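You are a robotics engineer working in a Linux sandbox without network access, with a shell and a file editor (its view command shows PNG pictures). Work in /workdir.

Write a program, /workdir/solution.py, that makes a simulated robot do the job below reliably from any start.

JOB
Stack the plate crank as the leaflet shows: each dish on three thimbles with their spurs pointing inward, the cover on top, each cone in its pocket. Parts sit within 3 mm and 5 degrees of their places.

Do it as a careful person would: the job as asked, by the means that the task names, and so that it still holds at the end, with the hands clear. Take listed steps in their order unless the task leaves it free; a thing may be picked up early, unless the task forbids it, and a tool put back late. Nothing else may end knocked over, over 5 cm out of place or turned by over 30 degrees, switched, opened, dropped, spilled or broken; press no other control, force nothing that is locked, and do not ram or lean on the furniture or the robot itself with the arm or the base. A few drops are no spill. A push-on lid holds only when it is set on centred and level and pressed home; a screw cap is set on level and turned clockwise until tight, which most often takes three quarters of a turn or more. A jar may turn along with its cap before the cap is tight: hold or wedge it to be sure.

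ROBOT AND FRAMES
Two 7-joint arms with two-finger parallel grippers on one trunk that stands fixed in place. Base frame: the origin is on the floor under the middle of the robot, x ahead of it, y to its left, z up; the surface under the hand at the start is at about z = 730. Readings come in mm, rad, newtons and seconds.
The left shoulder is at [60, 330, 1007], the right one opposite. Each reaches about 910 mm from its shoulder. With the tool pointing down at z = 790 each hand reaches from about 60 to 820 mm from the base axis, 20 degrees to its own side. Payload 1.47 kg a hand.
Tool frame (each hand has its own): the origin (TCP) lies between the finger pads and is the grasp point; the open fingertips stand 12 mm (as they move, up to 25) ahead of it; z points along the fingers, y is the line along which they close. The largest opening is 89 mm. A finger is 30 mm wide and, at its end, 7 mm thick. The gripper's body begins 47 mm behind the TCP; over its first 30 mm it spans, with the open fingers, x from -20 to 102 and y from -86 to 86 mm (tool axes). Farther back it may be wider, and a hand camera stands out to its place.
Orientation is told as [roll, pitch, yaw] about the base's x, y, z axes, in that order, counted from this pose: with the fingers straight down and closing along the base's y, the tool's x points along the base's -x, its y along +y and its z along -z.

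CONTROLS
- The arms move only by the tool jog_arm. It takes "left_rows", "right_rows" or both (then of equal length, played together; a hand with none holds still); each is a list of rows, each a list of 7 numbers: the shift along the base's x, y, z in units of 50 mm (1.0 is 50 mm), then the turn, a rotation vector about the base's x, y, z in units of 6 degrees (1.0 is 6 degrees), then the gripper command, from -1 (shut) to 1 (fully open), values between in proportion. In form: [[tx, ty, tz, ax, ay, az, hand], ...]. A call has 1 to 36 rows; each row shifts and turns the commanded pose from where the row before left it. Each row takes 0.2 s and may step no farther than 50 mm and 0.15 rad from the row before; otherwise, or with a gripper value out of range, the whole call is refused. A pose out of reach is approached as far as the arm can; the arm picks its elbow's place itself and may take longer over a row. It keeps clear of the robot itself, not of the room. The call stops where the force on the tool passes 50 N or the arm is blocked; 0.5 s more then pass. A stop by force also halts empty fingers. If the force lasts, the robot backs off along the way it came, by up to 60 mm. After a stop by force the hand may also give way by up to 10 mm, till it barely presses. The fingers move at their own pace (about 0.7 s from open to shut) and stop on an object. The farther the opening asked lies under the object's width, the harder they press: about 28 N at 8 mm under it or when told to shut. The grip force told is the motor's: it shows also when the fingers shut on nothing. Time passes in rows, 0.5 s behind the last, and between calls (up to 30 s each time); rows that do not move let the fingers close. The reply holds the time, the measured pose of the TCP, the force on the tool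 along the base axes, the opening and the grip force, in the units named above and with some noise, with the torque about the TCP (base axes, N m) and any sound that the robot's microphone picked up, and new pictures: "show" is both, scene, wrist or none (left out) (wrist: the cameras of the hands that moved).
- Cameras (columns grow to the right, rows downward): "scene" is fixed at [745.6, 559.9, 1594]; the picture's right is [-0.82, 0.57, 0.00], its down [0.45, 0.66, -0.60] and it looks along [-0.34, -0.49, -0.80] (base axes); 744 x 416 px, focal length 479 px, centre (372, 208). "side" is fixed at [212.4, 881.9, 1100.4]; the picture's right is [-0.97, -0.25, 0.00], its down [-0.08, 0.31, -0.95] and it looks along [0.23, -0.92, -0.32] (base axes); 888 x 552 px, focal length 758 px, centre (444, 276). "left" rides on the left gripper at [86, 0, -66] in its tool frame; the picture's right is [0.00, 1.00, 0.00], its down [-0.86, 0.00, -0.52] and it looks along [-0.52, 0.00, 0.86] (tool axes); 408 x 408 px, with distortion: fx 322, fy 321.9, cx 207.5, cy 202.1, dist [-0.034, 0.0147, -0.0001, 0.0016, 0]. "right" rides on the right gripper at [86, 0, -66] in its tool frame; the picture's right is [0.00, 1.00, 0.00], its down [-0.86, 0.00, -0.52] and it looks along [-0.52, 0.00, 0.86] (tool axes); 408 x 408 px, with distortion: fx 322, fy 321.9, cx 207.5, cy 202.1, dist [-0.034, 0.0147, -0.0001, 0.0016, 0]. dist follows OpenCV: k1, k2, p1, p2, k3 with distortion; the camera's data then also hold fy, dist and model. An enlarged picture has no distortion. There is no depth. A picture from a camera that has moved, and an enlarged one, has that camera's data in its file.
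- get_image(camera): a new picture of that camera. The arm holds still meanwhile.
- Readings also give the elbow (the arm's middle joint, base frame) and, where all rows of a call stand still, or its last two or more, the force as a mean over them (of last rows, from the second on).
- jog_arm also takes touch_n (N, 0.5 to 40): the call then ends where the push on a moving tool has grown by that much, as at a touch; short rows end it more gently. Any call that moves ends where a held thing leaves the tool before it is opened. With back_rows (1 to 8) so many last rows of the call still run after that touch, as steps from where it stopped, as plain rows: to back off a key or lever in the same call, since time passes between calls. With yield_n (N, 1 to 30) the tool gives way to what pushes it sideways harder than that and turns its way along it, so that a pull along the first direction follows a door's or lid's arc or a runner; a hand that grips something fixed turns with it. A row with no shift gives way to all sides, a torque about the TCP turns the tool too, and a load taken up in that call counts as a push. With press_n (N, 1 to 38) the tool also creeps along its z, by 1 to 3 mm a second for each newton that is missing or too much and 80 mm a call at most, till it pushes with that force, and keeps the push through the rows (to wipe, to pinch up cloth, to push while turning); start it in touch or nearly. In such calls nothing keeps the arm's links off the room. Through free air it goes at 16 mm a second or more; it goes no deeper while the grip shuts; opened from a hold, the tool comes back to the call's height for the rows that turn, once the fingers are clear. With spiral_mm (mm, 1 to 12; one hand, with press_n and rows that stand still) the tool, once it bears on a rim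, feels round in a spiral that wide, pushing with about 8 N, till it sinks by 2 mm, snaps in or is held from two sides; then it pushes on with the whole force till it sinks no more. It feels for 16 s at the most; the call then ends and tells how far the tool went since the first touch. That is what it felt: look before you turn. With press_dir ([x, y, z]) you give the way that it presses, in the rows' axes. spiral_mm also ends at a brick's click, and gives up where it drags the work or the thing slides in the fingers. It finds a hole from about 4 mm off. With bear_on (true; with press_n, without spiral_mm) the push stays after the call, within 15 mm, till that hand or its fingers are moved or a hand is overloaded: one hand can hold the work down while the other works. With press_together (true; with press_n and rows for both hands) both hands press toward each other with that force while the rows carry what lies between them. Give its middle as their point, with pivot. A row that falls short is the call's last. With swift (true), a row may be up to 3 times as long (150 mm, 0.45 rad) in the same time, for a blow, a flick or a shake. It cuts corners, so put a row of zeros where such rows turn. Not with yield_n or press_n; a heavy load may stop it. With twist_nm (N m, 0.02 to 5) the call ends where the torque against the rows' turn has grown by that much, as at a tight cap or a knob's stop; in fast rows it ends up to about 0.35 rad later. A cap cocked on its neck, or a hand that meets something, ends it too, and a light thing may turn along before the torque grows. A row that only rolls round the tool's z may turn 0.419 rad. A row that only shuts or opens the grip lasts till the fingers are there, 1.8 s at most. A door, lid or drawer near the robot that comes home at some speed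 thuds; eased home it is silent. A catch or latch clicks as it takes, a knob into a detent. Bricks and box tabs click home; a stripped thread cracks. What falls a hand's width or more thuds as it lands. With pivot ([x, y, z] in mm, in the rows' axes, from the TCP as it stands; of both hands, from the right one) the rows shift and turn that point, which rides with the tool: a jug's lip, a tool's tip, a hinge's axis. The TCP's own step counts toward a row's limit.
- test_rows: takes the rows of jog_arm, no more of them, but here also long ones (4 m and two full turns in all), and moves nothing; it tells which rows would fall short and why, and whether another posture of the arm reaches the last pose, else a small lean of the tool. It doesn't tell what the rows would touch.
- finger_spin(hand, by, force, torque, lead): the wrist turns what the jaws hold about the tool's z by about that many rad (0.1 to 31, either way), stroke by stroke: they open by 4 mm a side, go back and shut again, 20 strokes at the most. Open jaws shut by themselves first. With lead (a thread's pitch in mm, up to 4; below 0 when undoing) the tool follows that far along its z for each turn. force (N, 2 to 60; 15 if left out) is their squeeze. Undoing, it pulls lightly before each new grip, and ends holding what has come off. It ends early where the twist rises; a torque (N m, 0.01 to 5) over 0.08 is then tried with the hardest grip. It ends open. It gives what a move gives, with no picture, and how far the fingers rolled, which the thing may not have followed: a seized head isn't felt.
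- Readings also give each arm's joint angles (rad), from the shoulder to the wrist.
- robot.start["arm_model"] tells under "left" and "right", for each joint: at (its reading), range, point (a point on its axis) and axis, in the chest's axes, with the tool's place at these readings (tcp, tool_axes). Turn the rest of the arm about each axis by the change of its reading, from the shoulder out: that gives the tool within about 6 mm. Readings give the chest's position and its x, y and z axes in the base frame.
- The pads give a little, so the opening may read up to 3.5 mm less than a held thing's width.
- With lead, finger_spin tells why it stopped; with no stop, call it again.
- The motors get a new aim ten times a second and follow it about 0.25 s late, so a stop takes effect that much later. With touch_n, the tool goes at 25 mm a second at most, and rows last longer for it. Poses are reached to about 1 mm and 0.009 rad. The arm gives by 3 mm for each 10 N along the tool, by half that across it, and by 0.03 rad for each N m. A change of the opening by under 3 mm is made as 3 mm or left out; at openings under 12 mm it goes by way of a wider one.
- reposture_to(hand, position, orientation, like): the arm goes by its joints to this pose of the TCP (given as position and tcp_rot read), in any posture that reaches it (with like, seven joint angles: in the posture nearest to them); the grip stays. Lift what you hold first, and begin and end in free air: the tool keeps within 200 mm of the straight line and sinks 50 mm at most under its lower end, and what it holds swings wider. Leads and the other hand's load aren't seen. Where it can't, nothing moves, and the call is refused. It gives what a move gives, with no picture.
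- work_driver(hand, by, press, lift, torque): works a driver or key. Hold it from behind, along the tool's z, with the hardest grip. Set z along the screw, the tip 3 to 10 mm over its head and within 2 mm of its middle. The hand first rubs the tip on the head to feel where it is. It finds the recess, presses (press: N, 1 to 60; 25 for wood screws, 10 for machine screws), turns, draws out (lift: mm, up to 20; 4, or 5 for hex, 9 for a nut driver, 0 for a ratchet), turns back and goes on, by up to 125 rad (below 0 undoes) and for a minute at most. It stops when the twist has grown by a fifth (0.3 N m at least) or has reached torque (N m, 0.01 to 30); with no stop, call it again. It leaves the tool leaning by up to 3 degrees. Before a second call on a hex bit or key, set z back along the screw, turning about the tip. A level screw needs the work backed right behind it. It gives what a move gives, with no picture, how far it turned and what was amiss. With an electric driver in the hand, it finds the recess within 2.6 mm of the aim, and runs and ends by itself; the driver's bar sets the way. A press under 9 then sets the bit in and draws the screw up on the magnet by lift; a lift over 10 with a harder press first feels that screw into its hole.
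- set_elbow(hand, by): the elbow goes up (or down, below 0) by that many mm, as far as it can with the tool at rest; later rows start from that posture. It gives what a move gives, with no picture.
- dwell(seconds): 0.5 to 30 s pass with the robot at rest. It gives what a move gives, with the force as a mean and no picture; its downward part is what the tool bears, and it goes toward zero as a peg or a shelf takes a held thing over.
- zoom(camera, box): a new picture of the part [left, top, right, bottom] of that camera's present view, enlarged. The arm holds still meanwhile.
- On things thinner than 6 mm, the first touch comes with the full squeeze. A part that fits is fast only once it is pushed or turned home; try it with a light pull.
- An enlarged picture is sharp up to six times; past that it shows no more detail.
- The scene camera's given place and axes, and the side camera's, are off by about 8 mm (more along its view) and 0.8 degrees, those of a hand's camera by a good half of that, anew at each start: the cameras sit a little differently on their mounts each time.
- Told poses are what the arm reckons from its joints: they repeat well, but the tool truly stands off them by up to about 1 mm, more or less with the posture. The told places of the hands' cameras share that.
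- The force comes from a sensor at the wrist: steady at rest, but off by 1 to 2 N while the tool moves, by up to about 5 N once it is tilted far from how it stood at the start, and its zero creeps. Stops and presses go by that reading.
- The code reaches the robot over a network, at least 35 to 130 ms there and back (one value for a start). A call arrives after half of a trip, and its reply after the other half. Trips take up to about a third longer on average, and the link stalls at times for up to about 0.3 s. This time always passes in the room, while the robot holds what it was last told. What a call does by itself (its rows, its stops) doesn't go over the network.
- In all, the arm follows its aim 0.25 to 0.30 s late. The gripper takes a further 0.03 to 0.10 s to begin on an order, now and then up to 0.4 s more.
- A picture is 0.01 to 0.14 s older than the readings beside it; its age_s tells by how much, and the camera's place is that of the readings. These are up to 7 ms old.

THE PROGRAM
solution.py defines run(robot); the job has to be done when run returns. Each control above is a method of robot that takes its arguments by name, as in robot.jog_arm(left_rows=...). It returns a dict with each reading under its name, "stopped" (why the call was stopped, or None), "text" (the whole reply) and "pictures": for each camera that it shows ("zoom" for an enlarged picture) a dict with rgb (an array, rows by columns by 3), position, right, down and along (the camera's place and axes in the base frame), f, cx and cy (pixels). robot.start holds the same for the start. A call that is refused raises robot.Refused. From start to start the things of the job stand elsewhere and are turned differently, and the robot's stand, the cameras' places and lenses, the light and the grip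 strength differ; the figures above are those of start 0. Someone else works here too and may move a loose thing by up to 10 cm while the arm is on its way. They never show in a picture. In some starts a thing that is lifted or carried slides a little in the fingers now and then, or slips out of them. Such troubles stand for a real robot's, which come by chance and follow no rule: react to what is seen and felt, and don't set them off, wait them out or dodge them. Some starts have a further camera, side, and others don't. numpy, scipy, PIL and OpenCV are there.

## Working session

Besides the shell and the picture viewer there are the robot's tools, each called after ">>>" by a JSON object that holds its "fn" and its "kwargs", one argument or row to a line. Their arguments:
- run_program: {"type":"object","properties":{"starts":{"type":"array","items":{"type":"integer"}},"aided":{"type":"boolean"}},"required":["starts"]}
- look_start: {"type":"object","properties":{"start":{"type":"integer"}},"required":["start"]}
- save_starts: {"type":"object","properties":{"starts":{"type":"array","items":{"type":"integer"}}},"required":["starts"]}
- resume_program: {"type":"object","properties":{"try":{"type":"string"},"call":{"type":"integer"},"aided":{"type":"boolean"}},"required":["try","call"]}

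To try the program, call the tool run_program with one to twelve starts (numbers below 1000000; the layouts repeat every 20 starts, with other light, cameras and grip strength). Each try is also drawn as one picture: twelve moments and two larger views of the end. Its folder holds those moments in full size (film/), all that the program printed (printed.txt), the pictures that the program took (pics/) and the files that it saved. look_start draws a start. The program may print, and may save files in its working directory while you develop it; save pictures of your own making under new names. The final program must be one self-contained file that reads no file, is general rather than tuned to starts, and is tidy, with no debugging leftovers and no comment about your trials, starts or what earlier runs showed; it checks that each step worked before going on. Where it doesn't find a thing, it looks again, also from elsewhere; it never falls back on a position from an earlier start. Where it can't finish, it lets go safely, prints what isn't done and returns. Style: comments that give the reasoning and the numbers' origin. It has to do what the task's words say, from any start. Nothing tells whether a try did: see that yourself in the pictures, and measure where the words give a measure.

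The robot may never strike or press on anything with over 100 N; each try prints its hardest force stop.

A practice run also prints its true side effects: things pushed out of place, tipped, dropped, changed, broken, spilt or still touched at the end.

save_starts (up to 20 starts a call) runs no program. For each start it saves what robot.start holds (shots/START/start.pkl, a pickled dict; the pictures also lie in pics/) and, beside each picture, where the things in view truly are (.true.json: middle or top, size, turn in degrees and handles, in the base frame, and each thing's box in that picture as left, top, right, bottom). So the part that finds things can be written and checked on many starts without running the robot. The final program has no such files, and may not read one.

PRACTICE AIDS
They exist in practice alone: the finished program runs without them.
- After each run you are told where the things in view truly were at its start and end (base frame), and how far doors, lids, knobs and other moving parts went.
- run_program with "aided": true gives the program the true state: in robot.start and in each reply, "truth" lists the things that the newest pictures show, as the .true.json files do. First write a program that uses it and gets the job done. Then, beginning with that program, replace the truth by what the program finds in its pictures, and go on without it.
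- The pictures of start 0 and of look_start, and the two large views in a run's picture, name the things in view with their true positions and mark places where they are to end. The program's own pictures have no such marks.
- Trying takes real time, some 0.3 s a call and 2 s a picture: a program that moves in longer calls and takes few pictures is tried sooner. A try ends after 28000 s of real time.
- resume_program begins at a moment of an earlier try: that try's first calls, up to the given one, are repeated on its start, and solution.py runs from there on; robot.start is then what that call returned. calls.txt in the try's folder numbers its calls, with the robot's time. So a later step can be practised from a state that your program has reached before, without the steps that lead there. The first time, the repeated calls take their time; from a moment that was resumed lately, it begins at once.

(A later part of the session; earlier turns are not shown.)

```bash
cd /workdir && sed -n 330,640p src/70_job.py
```

```text
                # Each way of turning it there costs what the move from there on would.
                onward = goals if rest is UPRIGHT else [(0, at) for at in turned]
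                moves = [(self.plan(thing.at(at @ rest), onward, rest is UPRIGHT, False), at @ rest) for at in turned]
                move = self.plan(thing, [(move.cost, stop) for move, stop in moves if move], False)
                if move and self.plan(thing.at(move.goal), onward, rest is UPRIGHT):
                    return move
        finally:
            self.bench.loose.append(thing)
        return None

    def choose(self, parts, goals):
        """The first part that the hands can take, the move, and whether it ends in the part's place."""
        for thing in parts:
            move = thing.rest is UPRIGHT and self.plan(thing, goals, True)
            if move:
                return thing, move, True
            move = self.plan_stop(thing, goals)
            if move:
                return thing, move, False
        self.look_round(parts[0].middle)
        raise Trouble(f'the hands have no way to take the {parts[0]}')

    def take(self, parts, goals):
        """Picks one of the parts up; returns the pose to take it to, and whether that is its place."""
        for _ in range(4):
            thing, move, direct = self.choose(parts, goals)
            self.use(move.hand)
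            hand, grasp, thing.pose = move.hand, move.grasp, move.start
            self.attempt = thing.pose @ grasp.tool
            self.sight(thing, grasp)
            tool = thing.pose @ grasp.tool
            # The plan holds if the part is about where it was thought to be; else it's made anew.
            if (alike(move.start, thing.pose, doubt(5, 5, 6, 10))
                    and crowding(self.bench, tool, grasp.opening, thing, 3) < np.inf):
                break
        else:
            raise Trouble(f"the {thing} doesn't show the same way twice")
        self.attempt, upright = tool, thing.rest is UPRIGHT
        if not upright:
            self.travel(lifted(tool, HOVER), grasp.opening)
        hand.move(lifted(tool, HOVER - 8))      # across first, while the tips are clear of the part
        # A fallen part lies so low that the tips should all but touch the ground.
        if hand.feel(tool if upright else lifted(tool, -1), 5, 3) and hand.pose[2, 3] > tool[2, 3] + 2:
            raise Trouble(f'the fingers met something {hand.pose[2, 3] - tool[2, 3]:.0f} mm above the {thing}')
        hand.fingers(0)
        self.width, self.sag = grasp.width, SAG[thing.kind]
        if not self.gripping():
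            width = hand.opening
            hand.fingers(grasp.opening)
            raise Trouble(f'the jaws closed to {width:.0f} mm on the {thing}')
        self.bench.loose.remove(thing)
        self.held = thing.at(inv(hand.pose) @ thing.pose)
        self.held.pose[1, 3] = inv(grasp.tool)[1, 3]        # the jaws centre what they grip
        self.attempt = None                     # a part that slips out now is no fault of the grasp
        hand.move(lifted(hand.pose, 25))
        self.attempt = move.goal @ grasp.tool
        return move.goal, direct

    def gripping(self):
        """The pads give, so the opening may read up to 3.5 mm under the part's width."""
        return -4.5 < self.hand.opening - self.width < 3

    def confirm_grip(self):
        if not self.gripping():
            raise Trouble(f'the {self.held} left the fingers')

    def measure_held(self, view):
        """Where the part sits in the fingers now: it may have shifted in them since it was taken."""
        tool = view.tool
        thing = self.held.at(tool @ self.held.pose)
        # The pads fix it best across them. A cone's flat side fixes its yaw, and a dish's doesn't show.
        spin = {'dish': 0.01, 'cone': 0.6}.get(thing.kind, 4)
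        spread = np.r_[1.5, 0.8, 1, np.radians([0.7, 2, spin])]
        share = best_fit(thing, [thing.pose], [view], spread, (), 3, tool[:3, :3])
        strayed = norm(step_between(self.held.pose, inv(tool) @ thing.pose)[:5] / spread[:5]) > 2.5

        def unlikeliness(at):
            """A part slides out of the pads more readily than across them or round in them."""
            step = step_between(inv(tool) @ thing.pose, inv(tool) @ at)
            return 0.012 * norm(step[:2]) + 0.003 * abs(step[2]) + 0.012 * np.degrees(norm(step[3:]))

        # A slide keeps to the plane of the pads, and turns the part about their middle, 15 mm past
        # the TCP. The farther it would be, the clearer it has to show; but no more than a plain fit
        # that has itself strayed by 2.5 times its spread.
        slid = thing.at(thing.pose)
        guesses = [tool @ pose((x, 0, z + 15), about('y', angle)) @ pose((0, 0, -15)) @ self.held.pose
                   for x, z, angle in itertools.product((0, -6, 6), (0, 4, 8), (0, -12, 12))]
        gain = best_fit(slid, guesses, [view], spread * (3, 1, 4, 1, 4, 2), (), 5, tool[:3, :3], unlikeliness) - share
        if gain > 0.03 * (not strayed):
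            thing.pose = slid.pose
            share = best_fit(thing, [thing.pose], [view], spread, (), 2, tool[:3, :3])
        if share < FAIR:
            raise Trouble(f"the {thing} doesn't show properly in the fingers")
        self.held.pose = inv(tool) @ thing.pose
        return thing

    def aim(self, goal):
        """From above the goal, measures part and stack in one view; returns the goal and the tool's pose."""
        hand = self.hand
        place = inv(self.bench.base.pose) @ goal
        tool = goal @ inv(self.held.pose)
        for _ in range(4):
            above = lifted(tool, HOVER)
            if apart(above, hand.pose) < 25:
                hand.move(above)
            else:
                self.travel(above)
            view = hand.look(np.vstack([moved(hand.pose, self.held.corners), self.held.at(goal).corners]), 22)
            thing = self.measure_held(view)
            goal = self.measure_stack([view], [thing])[0].pose @ place
            before, tool = tool, goal @ inv(self.held.pose)
            on_bench = self.bench.base.pose @ place @ inv(self.held.pose)
            if crowding(self.bench, on_bench, self.width + 8, None, 1.5) == np.inf:
                raise Trouble(f'the {thing} has shifted too far in the fingers')
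            # A small correction is made on the way down; after a larger one it's worth a new look.
            if alike(before, tool, doubt(4, 4, 4, 6)):
                return goal, tool
        raise Trouble(f'the {self.held} keeps shifting in the fingers')

    def ease_in(self, tool, unloaded):
        """Works the held part home if it has caught on a peg's taper or a pocket's chamfer.

        The slope pushes it toward the middle with about half the downward force. The hand follows
        that push in steps of the fit's play, 0.7 mm, so the light base isn't dragged along.
        """
        hand, shift = self.hand, np.zeros(3)
        for _ in range(6):
            if not (2 < hand.pose[2, 3] - tool[2, 3] < TRAVEL_IN[self.held.kind] + 1.5 and self.gripping()):
                return
            hand.press_down(5, shift)
            push = (hand.force - unloaded) * (1, 1, 0)
            shift = 0.7 * push / max(norm(push), 1.0)

    def put(self, goal):
        """Lowers the held part till it is felt to rest at the right height, and lets go."""
        hand, kind = self.hand, self.held.kind
        for _ in range(3):
            seat, tool = self.aim(goal)
            hand.fingers(0)                     # for a fresh reading: time has passed over the picture
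            self.confirm_grip()
            unloaded = hand.force
            if hand.feel(lifted(tool, TRAVEL_IN[kind] + 6), 6, 5):
                raise Trouble(f'the {self.held} met something above its place')
            # A dish is held by one side and would tip on its spurs, so it stops just above them. The
            # others are pushed home lightly, aiming low by the arm's error and what it gives.
            touched = hand.feel(lifted(tool, 0.2 if kind == 'dish' else -2.5), 3, 1.5)
            if touched and kind != 'dish':
                self.ease_in(tool, unloaded)
            self.confirm_grip()
            # Over half way in, a part that only rubs drops home once the fingers open.
            proud = touched * (hand.pose[2, 3] - tool[2, 3])
            if proud < 3:
                return self.let_go(seat)
            print(f'The {self.held} stopped {proud:.1f} mm above its seat; aiming again.')
        raise Trouble(f"the {self.held} won't go home")

    def set_down(self, stop):
        """Lets the held part go just above the board: a push could squeeze a cone's spire out of the pads."""
        tool = stop @ inv(self.held.pose)
        self.bench.bad_spots.append(stop[:3, 3])        # until it has worked
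        self.travel(lifted(tool, HOVER + self.sag))
        if self.hand.feel(lifted(tool, 8 + self.sag), 6, 5):
            raise Trouble(f'the {self.held} met something above the board')
        self.hand.feel(lifted(tool, 1.8), 3, 2)
        self.confirm_grip()
        self.bench.bad_spots.pop()
        self.let_go(stop)

    def let_go(self, at):
        """Opens by only 5 mm a side, to spare the neighbours. The part is loose until it's been checked."""
        thing, self.held = self.held.at(at), None
        self.bench.loose.append(thing)
        self.hand.fingers(self.width + 10)
        self.hand.move(lifted(self.hand.pose, HOVER), exact=False)
        return thing

    def check(self, thing, place):
        """Looks whether the part has stayed in its place.

        Of the 3 mm and 5 degrees allowed, 0.9 mm and 2 degrees are kept back for the error of measuring.
        """
        views = [self.hand.look(thing.corners, 25)]
        stack = self.measure_stack(views, [thing])
        shift, turn = misfit(thing, stack[0].pose @ place, views, stack, [0])
        if shift == np.inf:
            raise Trouble(f"the {thing} doesn't show in its place")
        if shift > 2.1 or turn > 3:
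            raise Trouble(f'the {thing} sits {shift:.1f} mm and {turn:.1f} degrees off its place')

    def do_step(self, step):
        """Takes a part to its place, or to a spot from which it can be taken there."""
        bench = self.bench
        goals = [(0, bench.base.pose @ step.pose @ flat(yaw=yaw)) for yaw in ALIKE_IN_PLACE.get(step.kind, [0])]
        goal, direct = self.take(self.candidates(step), goals)
        if not direct:
            return self.set_down(goal)
        place = inv(bench.base.pose) @ goal
        thing = self.put(goal)
        self.check(thing, place)
        bench.loose.remove(thing)
        bench.stacked[step] = thing.at(bench.base.pose @ place)

    # ---- Putting things right ----

    def empty_hand(self):
        """What the hand still holds is set down on the board; what it has lost is looked for."""
        hand, held = self.hand, self.held
        if not held:
            return
        hand.fingers(0)
        if hand.opening < 2:                    # thinner than any part
            self.held = None
            hand.fingers(self.width + 10)
            self.look_round(hand.pose[:3, 3])
            return
        if not self.gripping():
            # It has slid till the jaws caught its peg or spire, which ends 45 mm above the grip.
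            self.width, self.sag = hand.opening + 1, 45.0

        def awkwardness(stop):
            """By preference near by and upright; a tight spot is still better than none."""
            tool = stop @ inv(held.pose)
            cost = hand.strain(tool) + apart(tool, hand.pose) / 200 + 3 * (tilt_of(stop) > 45)
            return cost if cost == np.inf else cost + min(20, crowding(self.bench, tool, self.width + 10, None))

        spots = self.bench.free_spots(held, hand.pose[:3, 3])[:6]
        if not spots:
            raise Trouble(f'the board has no room for the {held}')
        self.set_down(min((spot @ flat(yaw=yaw) @ rest for spot in spots for yaw in range(0, 360, 30)
                           for rest in RESTS[held.kind]), key=awkwardness))

    def review(self):
        """Looks the stack over; a part that has been knocked has to be set anew, and so has all above it.

        The views are from the rack's side, where the stack doesn't hide the cones.
        """
        bench = self.bench
        views = self.views_round(moved(bench.base.pose, (60, 0, 0)))
        motion = self.measure_stack(views, bench.loose)[0].pose @ inv(bench.base.pose)

        def knocked(thing):
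            if thing.kind == 'cone':            # its pocket holds it true, or not at all
                return not rightly_coloured(thing, views)
            yaws = range(0, 360, 15) if thing.kind == 'thimble' else [0]
            shift, turn = misfit(thing.at(thing.pose), motion @ thing.pose, views, bench.standing(thing), yaws)
            # Wider limits than at the check, lest a part that passed it fail now by chance.
            return shift > 2.6 or turn > 4

        undone = [step for step, thing in bench.stacked.items() if bench.uncovered(thing) and knocked(thing)]
        lowest = min((step.pose[2, 3] for step in undone if step.kind != 'cone'), default=np.inf)
        for step in [step for step in bench.stacked if step in undone or step.pose[2, 3] > lowest]:
            print(f'The {step} has to be set anew.')
            bench.loose.append(bench.stacked.pop(step))
        bench.take_stock(views, area_round(bench.base.middle))

    def stack_up(self):
        """Does the steps in their order. After each mishap, and at the end, it looks the stack over.

        A round is one move of a part. Twenty do the job; the others are spare.
        """
        doubtful, failures = False, 0
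        for _ in range(80):
            self.attempt, done = None, len(self.bench.stacked)
            try:
                self.empty_hand()
                if doubtful or not self.to_do:
                    self.review()
                strays = self.bench.strays()
                doubtful = bool(strays)         # they may hide something
                if strays:
                    self.set_down(self.take(strays, [])[0])
                elif self.to_do:
                    self.do_step(self.to_do[0])
                else:
                    return
            except Trouble as trouble:
                print(f'Trying again: {trouble}.')
                doubtful, failures = True, failures + 1
                if self.attempt is not None:
                    self.shunned.append(self.attempt)
            if len(self.bench.stacked) > done:
                failures, self.shunned = 0, []
            if failures == 12:
                break
        raise Stuck('too many tries have failed')

    def withdraw(self):
        """Sets down what is still held, trying other spots if need be, and takes the hand away."""
        for action in [self.empty_hand] * 4 + [self.park]:
            try:
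                action()
            except Trouble as trouble:
                print(f'While clearing the hands: {trouble}.')


def run(robot):
    job = Job(robot)
    try:
        job.survey()
        job.stack_up()
        print('The crank is stacked.')
    except Exception as reason:         # whatever the cause, tell what is left and clear the hands
        print(f'Stopping: {reason}. Not done:', ', '.join(map(str, job.to_do)) or 'the last check')
    job.withdraw()
```

>>> {"fn": "run_program", "kwargs": {
  "starts": [208,170,171,183],
  "aided": true
}}

```text
start 208: the program ran to its end; ended at 1055 s after 648 calls; force stops 0; side effects: none; picture: runs/056_start208/film.png
truly, at the start (base frame, mm): crank base middle [496.0, -13.0, 754.0], turned 92.0 degrees; kiln thimble middle [426.0, -196.0, 761.0], turned 95.0 degrees; kiln thimble middle [501.0, -169.0, 761.0], turned -69.0 degrees; kiln thimble middle [598.0, -173.0, 761.0], turned 144.0 degrees; glazed dish middle [427.0, 309.0, 750.0], turned -81.0 degrees; kiln thimble middle [426.0, -269.0, 761.0], turned 106.0 degrees; kiln thimble middle [505.0, -274.0, 761.0], turned 143.0 degrees; kiln thimble middle [644.0, -72.0, 761.0], turned 179.0 degrees; glazed dish middle [679.0, 144.0, 750.0], turned -5.0 degrees; kiln thimble middle [385.0, -347.0, 761.0], turned 35.0 degrees; kiln thimble middle [486.0, -336.0, 761.0], turned 168.0 degrees; kiln thimble middle [698.0, -444.0, 761.0], turned 123.0 degrees; glazed dish middle [440.0, 155.0, 750.0], turned -90.0 degrees; kiln thimble middle [623.0, -359.0, 761.0], turned -6.0 degrees; kiln thimble middle [721.0, -292.0, 761.0], turned -70.0 degrees; kiln thimble middle [523.0, -441.0, 761.0], turned 129.0 degrees
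truly, at the end (base frame, mm): crank base middle [496.0, -13.0, 754.0], turned 92.0 degrees; kiln thimble middle [432.0, -15.0, 777.0], turned -88.0 degrees; kiln thimble middle [504.0, 30.0, 807.0], turned 152.0 degrees; glazed dish middle [481.0, -14.0, 775.0], turned 157.0 degrees; kiln thimble middle [508.0, -55.0, 807.0], turned 32.0 degrees; kiln thimble middle [433.0, -16.0, 807.0], turned -88.0 degrees; kiln thimble middle [504.0, 29.0, 777.0], turned 153.0 degrees; glazed dish middle [481.0, -13.0, 805.0], turned -123.0 degrees; kiln thimble middle [433.0, -16.0, 837.0], turned -88.0 degrees; kiln thimble middle [504.0, 30.0, 837.0], turned 153.0 degrees; kiln thimble middle [508.0, -55.0, 867.0], turned 33.0 degrees; glazed dish middle [482.0, -14.0, 835.0], turned -117.0 degrees; kiln thimble middle [504.0, 30.0, 867.0], turned 152.0 degrees; kiln thimble middle [508.0, -54.0, 837.0], turned 32.0 degrees; kiln thimble middle [433.0, -15.0, 867.0], turned -87.0 degrees; glazed dish middle [482.0, -13.0, 865.0], turned -162.0 degrees
[107] Trying again: the thimble isn't where it was seen.
[566] Trying again: the purple cone isn't where it was seen.
[642] The crank is stacked.

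start 170: the program ran to its end; ended at 16 s after 11 calls; force stops 1, the hardest at 70 N; side effects: none; picture: runs/056_start170/film.png
truly, at the start (base frame, mm): crank base middle [367.0, -41.0, 754.0], turned -91.0 degrees; kiln thimble middle [270.0, -215.0, 761.0], turned -25.0 degrees; kiln thimble middle [488.0, -154.0, 761.0], turned 168.0 degrees; kiln thimble middle [442.0, -174.0, 761.0], turned -165.0 degrees; glazed dish middle [268.0, 301.0, 750.0], turned 54.0 degrees; kiln thimble middle [273.0, -274.0, 761.0], turned 105.0 degrees; kiln thimble middle [332.0, -272.0, 761.0], turned 84.0 degrees; kiln thimble middle [470.0, -263.0, 761.0], turned 29.0 degrees; glazed dish middle [418.0, 148.0, 750.0], turned -91.0 degrees; kiln thimble middle [260.0, -365.0, 761.0], turned 28.0 degrees; kiln thimble middle [322.0, -393.0, 761.0], turned 70.0 degrees; kiln thimble middle [558.0, -329.0, 761.0], turned -128.0 degrees; glazed dish middle [293.0, 150.0, 750.0], turned -91.0 degrees; kiln thimble middle [395.0, -300.0, 761.0], turned 2.0 degrees; kiln thimble middle [562.0, -398.0, 761.0], turned -106.0 degrees; kiln thimble middle [432.0, -363.0, 761.0], turned 112.0 degrees
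truly, at the end (base frame, mm): crank base middle [367.0, -41.0, 754.0], turned -91.0 degrees; kiln thimble middle [270.0, -215.0, 761.0], turned -25.0 degrees; kiln thimble middle [488.0, -154.0, 761.0], turned 168.0 degrees; kiln thimble middle [442.0, -174.0, 761.0], turned -165.0 degrees; glazed dish middle [268.0, 301.0, 750.0], turned 54.0 degrees; kiln thimble middle [273.0, -274.0, 761.0], turned 105.0 degrees; kiln thimble middle [332.0, -272.0, 761.0], turned 84.0 degrees; kiln thimble middle [470.0, -263.0, 761.0], turned 29.0 degrees; glazed dish middle [418.0, 148.0, 750.0], turned -91.0 degrees; kiln thimble middle [260.0, -365.0, 761.0], turned 28.0 degrees; kiln thimble middle [322.0, -393.0, 761.0], turned 70.0 degrees; kiln thimble middle [558.0, -329.0, 761.0], turned -128.0 degrees; glazed dish middle [293.0, 150.0, 750.0], turned -91.0 degrees; kiln thimble middle [395.0, -300.0, 761.0], turned 2.0 degrees; kiln thimble middle [562.0, -398.0, 761.0], turned -106.0 degrees; kiln thimble middle [432.0, -363.0, 761.0], turned 112.0 degrees
DAZZLE right 6.0 0.8030324875048058
[7] Stopping: the left hand ended 116 mm from its goal (stopped in row 4 (left hand): the force on the tool passed its limit at 70 N (the readings are from after the stop) (hand on the other arm); the commanded pose is now the measured one). Not done: thimble, thimble, thimble, blue dish, thimble, thimble, thimble, green dish, thimble, thimble, thimble, pink dish, thimble, thimble, thimble, white dish, cover, orange cone, yellow cone, purple cone

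start 171: the program ran to its end; ended at 17 s after 12 calls; force stops 2, the hardest at 74 N; side effects: none; picture: runs/056_start171/film.png
truly, at the start (base frame, mm): crank base middle [551.0, -88.0, 754.0], turned 16.0 degrees; kiln thimble middle [444.0, -255.0, 761.0], turned 44.0 degrees; kiln thimble middle [506.0, -250.0, 761.0], turned 133.0 degrees; kiln thimble middle [563.0, -260.0, 761.0], turned -31.0 degrees; glazed dish middle [390.0, 294.0, 750.0], turned 133.0 degrees; kiln thimble middle [400.0, -176.0, 761.0], turned 167.0 degrees; kiln thimble middle [508.0, -323.0, 761.0], turned 144.0 degrees; kiln thimble middle [582.0, -321.0, 761.0], turned 131.0 degrees; glazed dish middle [560.0, 107.0, 750.0], turned -89.0 degrees; kiln thimble middle [460.0, -394.0, 761.0], turned 52.0 degrees; kiln thimble middle [535.0, -400.0, 761.0], turned 11.0 degrees; kiln thimble middle [690.0, -469.0, 761.0], turned -101.0 degrees; glazed dish middle [435.0, 104.0, 750.0], turned -89.0 degrees; kiln thimble middle [386.0, -346.0, 761.0], turned 103.0 degrees; kiln thimble middle [585.0, -412.0, 761.0], turned 127.0 degrees; kiln thimble middle [550.0, -493.0, 761.0], turned 164.0 degrees
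truly, at the end (base frame, mm): crank base middle [551.0, -88.0, 754.0], turned 16.0 degrees; kiln thimble middle [444.0, -255.0, 761.0], turned 44.0 degrees; kiln thimble middle [506.0, -250.0, 761.0], turned 133.0 degrees; kiln thimble middle [563.0, -260.0, 761.0], turned -31.0 degrees; glazed dish middle [390.0, 294.0, 750.0], turned 133.0 degrees; kiln thimble middle [400.0, -176.0, 761.0], turned 167.0 degrees; kiln thimble middle [508.0, -323.0, 761.0], turned 144.0 degrees; kiln thimble middle [582.0, -321.0, 761.0], turned 131.0 degrees; glazed dish middle [560.0, 107.0, 750.0], turned -89.0 degrees; kiln thimble middle [460.0, -394.0, 761.0], turned 52.0 degrees; kiln thimble middle [535.0, -400.0, 761.0], turned 11.0 degrees; kiln thimble middle [690.0, -469.0, 761.0], turned -101.0 degrees; glazed dish middle [435.0, 104.0, 750.0], turned -89.0 degrees; kiln thimble middle [386.0, -346.0, 761.0], turned 103.0 degrees; kiln thimble middle [585.0, -412.0, 761.0], turned 127.0 degrees; kiln thimble middle [550.0, -493.0, 761.0], turned 164.0 degrees
DAZZLE right 6.0 0.7858455882352942
[10] Stopping: the left hand ended 105 mm from its goal (stopped in row 3 (right hand): the force on the tool passed its limit at 54 N (the readings are from after the stop) (hand on the other arm); the commanded pose is now the measured one). Not done: thimble, thimble, thimble, blue dish, thimble, thimble, thimble, green dish, thimble, thimble, thimble, pink dish, thimble, thimble, thimble, white dish, cover, orange cone, yellow cone, purple cone
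[12] While clearing the hands: the left hand ended 92 mm from its goal (stopped in row 3 (right hand): the force on the tool passed its limit at 74 N (the readings are from after the stop) (hand on the other arm); the commanded pose is now the measured one).

start 183: the program ran to its end; ended at 18 s after 12 calls; force stops 1, the hardest at 74 N; side effects: none; picture: runs/056_start183/film.png
truly, at the start (base frame, mm): crank base middle [454.0, -104.0, 754.0], turned -7.0 degrees; kiln thimble middle [355.0, -343.0, 761.0], turned 145.0 degrees; kiln thimble middle [374.0, -284.0, 761.0], turned 82.0 degrees; kiln thimble middle [597.0, -171.0, 761.0], turned -117.0 degrees; glazed dish middle [382.0, 233.0, 750.0], turned 90.0 degrees; kiln thimble middle [406.0, -359.0, 761.0], turned -7.0 degrees; kiln thimble middle [476.0, -363.0, 761.0], turned 12.0 degrees; kiln thimble middle [535.0, -302.0, 761.0], turned 143.0 degrees; glazed dish middle [524.0, 59.0, 750.0], turned -91.0 degrees; kiln thimble middle [374.0, -436.0, 761.0], turned 116.0 degrees; kiln thimble middle [506.0, -439.0, 761.0], turned 172.0 degrees; kiln thimble middle [627.0, -540.0, 761.0], turned 152.0 degrees; glazed dish middle [399.0, 62.0, 750.0], turned -91.0 degrees; kiln thimble middle [556.0, -435.0, 761.0], turned 161.0 degrees; kiln thimble middle [662.0, -460.0, 761.0], turned -104.0 degrees; kiln thimble middle [340.0, -515.0, 761.0], turned 163.0 degrees
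truly, at the end (base frame, mm): crank base middle [454.0, -104.0, 754.0], turned -7.0 degrees; kiln thimble middle [355.0, -343.0, 761.0], turned 145.0 degrees; kiln thimble middle [374.0, -284.0, 761.0], turned 82.0 degrees; kiln thimble middle [597.0, -171.0, 761.0], turned -117.0 degrees; glazed dish middle [382.0, 233.0, 750.0], turned 90.0 degrees; kiln thimble middle [406.0, -359.0, 761.0], turned -7.0 degrees; kiln thimble middle [476.0, -363.0, 761.0], turned 12.0 degrees; kiln thimble middle [535.0, -302.0, 761.0], turned 143.0 degrees; glazed dish middle [524.0, 59.0, 750.0], turned -91.0 degrees; kiln thimble middle [374.0, -436.0, 761.0], turned 116.0 degrees; kiln thimble middle [506.0, -439.0, 761.0], turned 172.0 degrees; kiln thimble middle [627.0, -540.0, 761.0], turned 152.0 degrees; glazed dish middle [399.0, 62.0, 750.0], turned -91.0 degrees; kiln thimble middle [556.0, -435.0, 761.0], turned 161.0 degrees; kiln thimble middle [662.0, -460.0, 761.0], turned -104.0 degrees; kiln thimble middle [340.0, -515.0, 761.0], turned 163.0 degrees
DAZZLE right 7.0 0.7398716839677048
[7] Stopping: the left hand ended 76 mm from its goal (stopped in row 3 (right hand): the force on the tool passed its limit at 74 N (the readings are from after the stop) (hand on the other arm); the commanded pose is now the measured one). Not done: thimble, thimble, thimble, blue dish, thimble, thimble, thimble, green dish, thimble, thimble, thimble, pink dish, thimble, thimble, thimble, white dish, cover, orange cone, yellow cone, purple cone
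```

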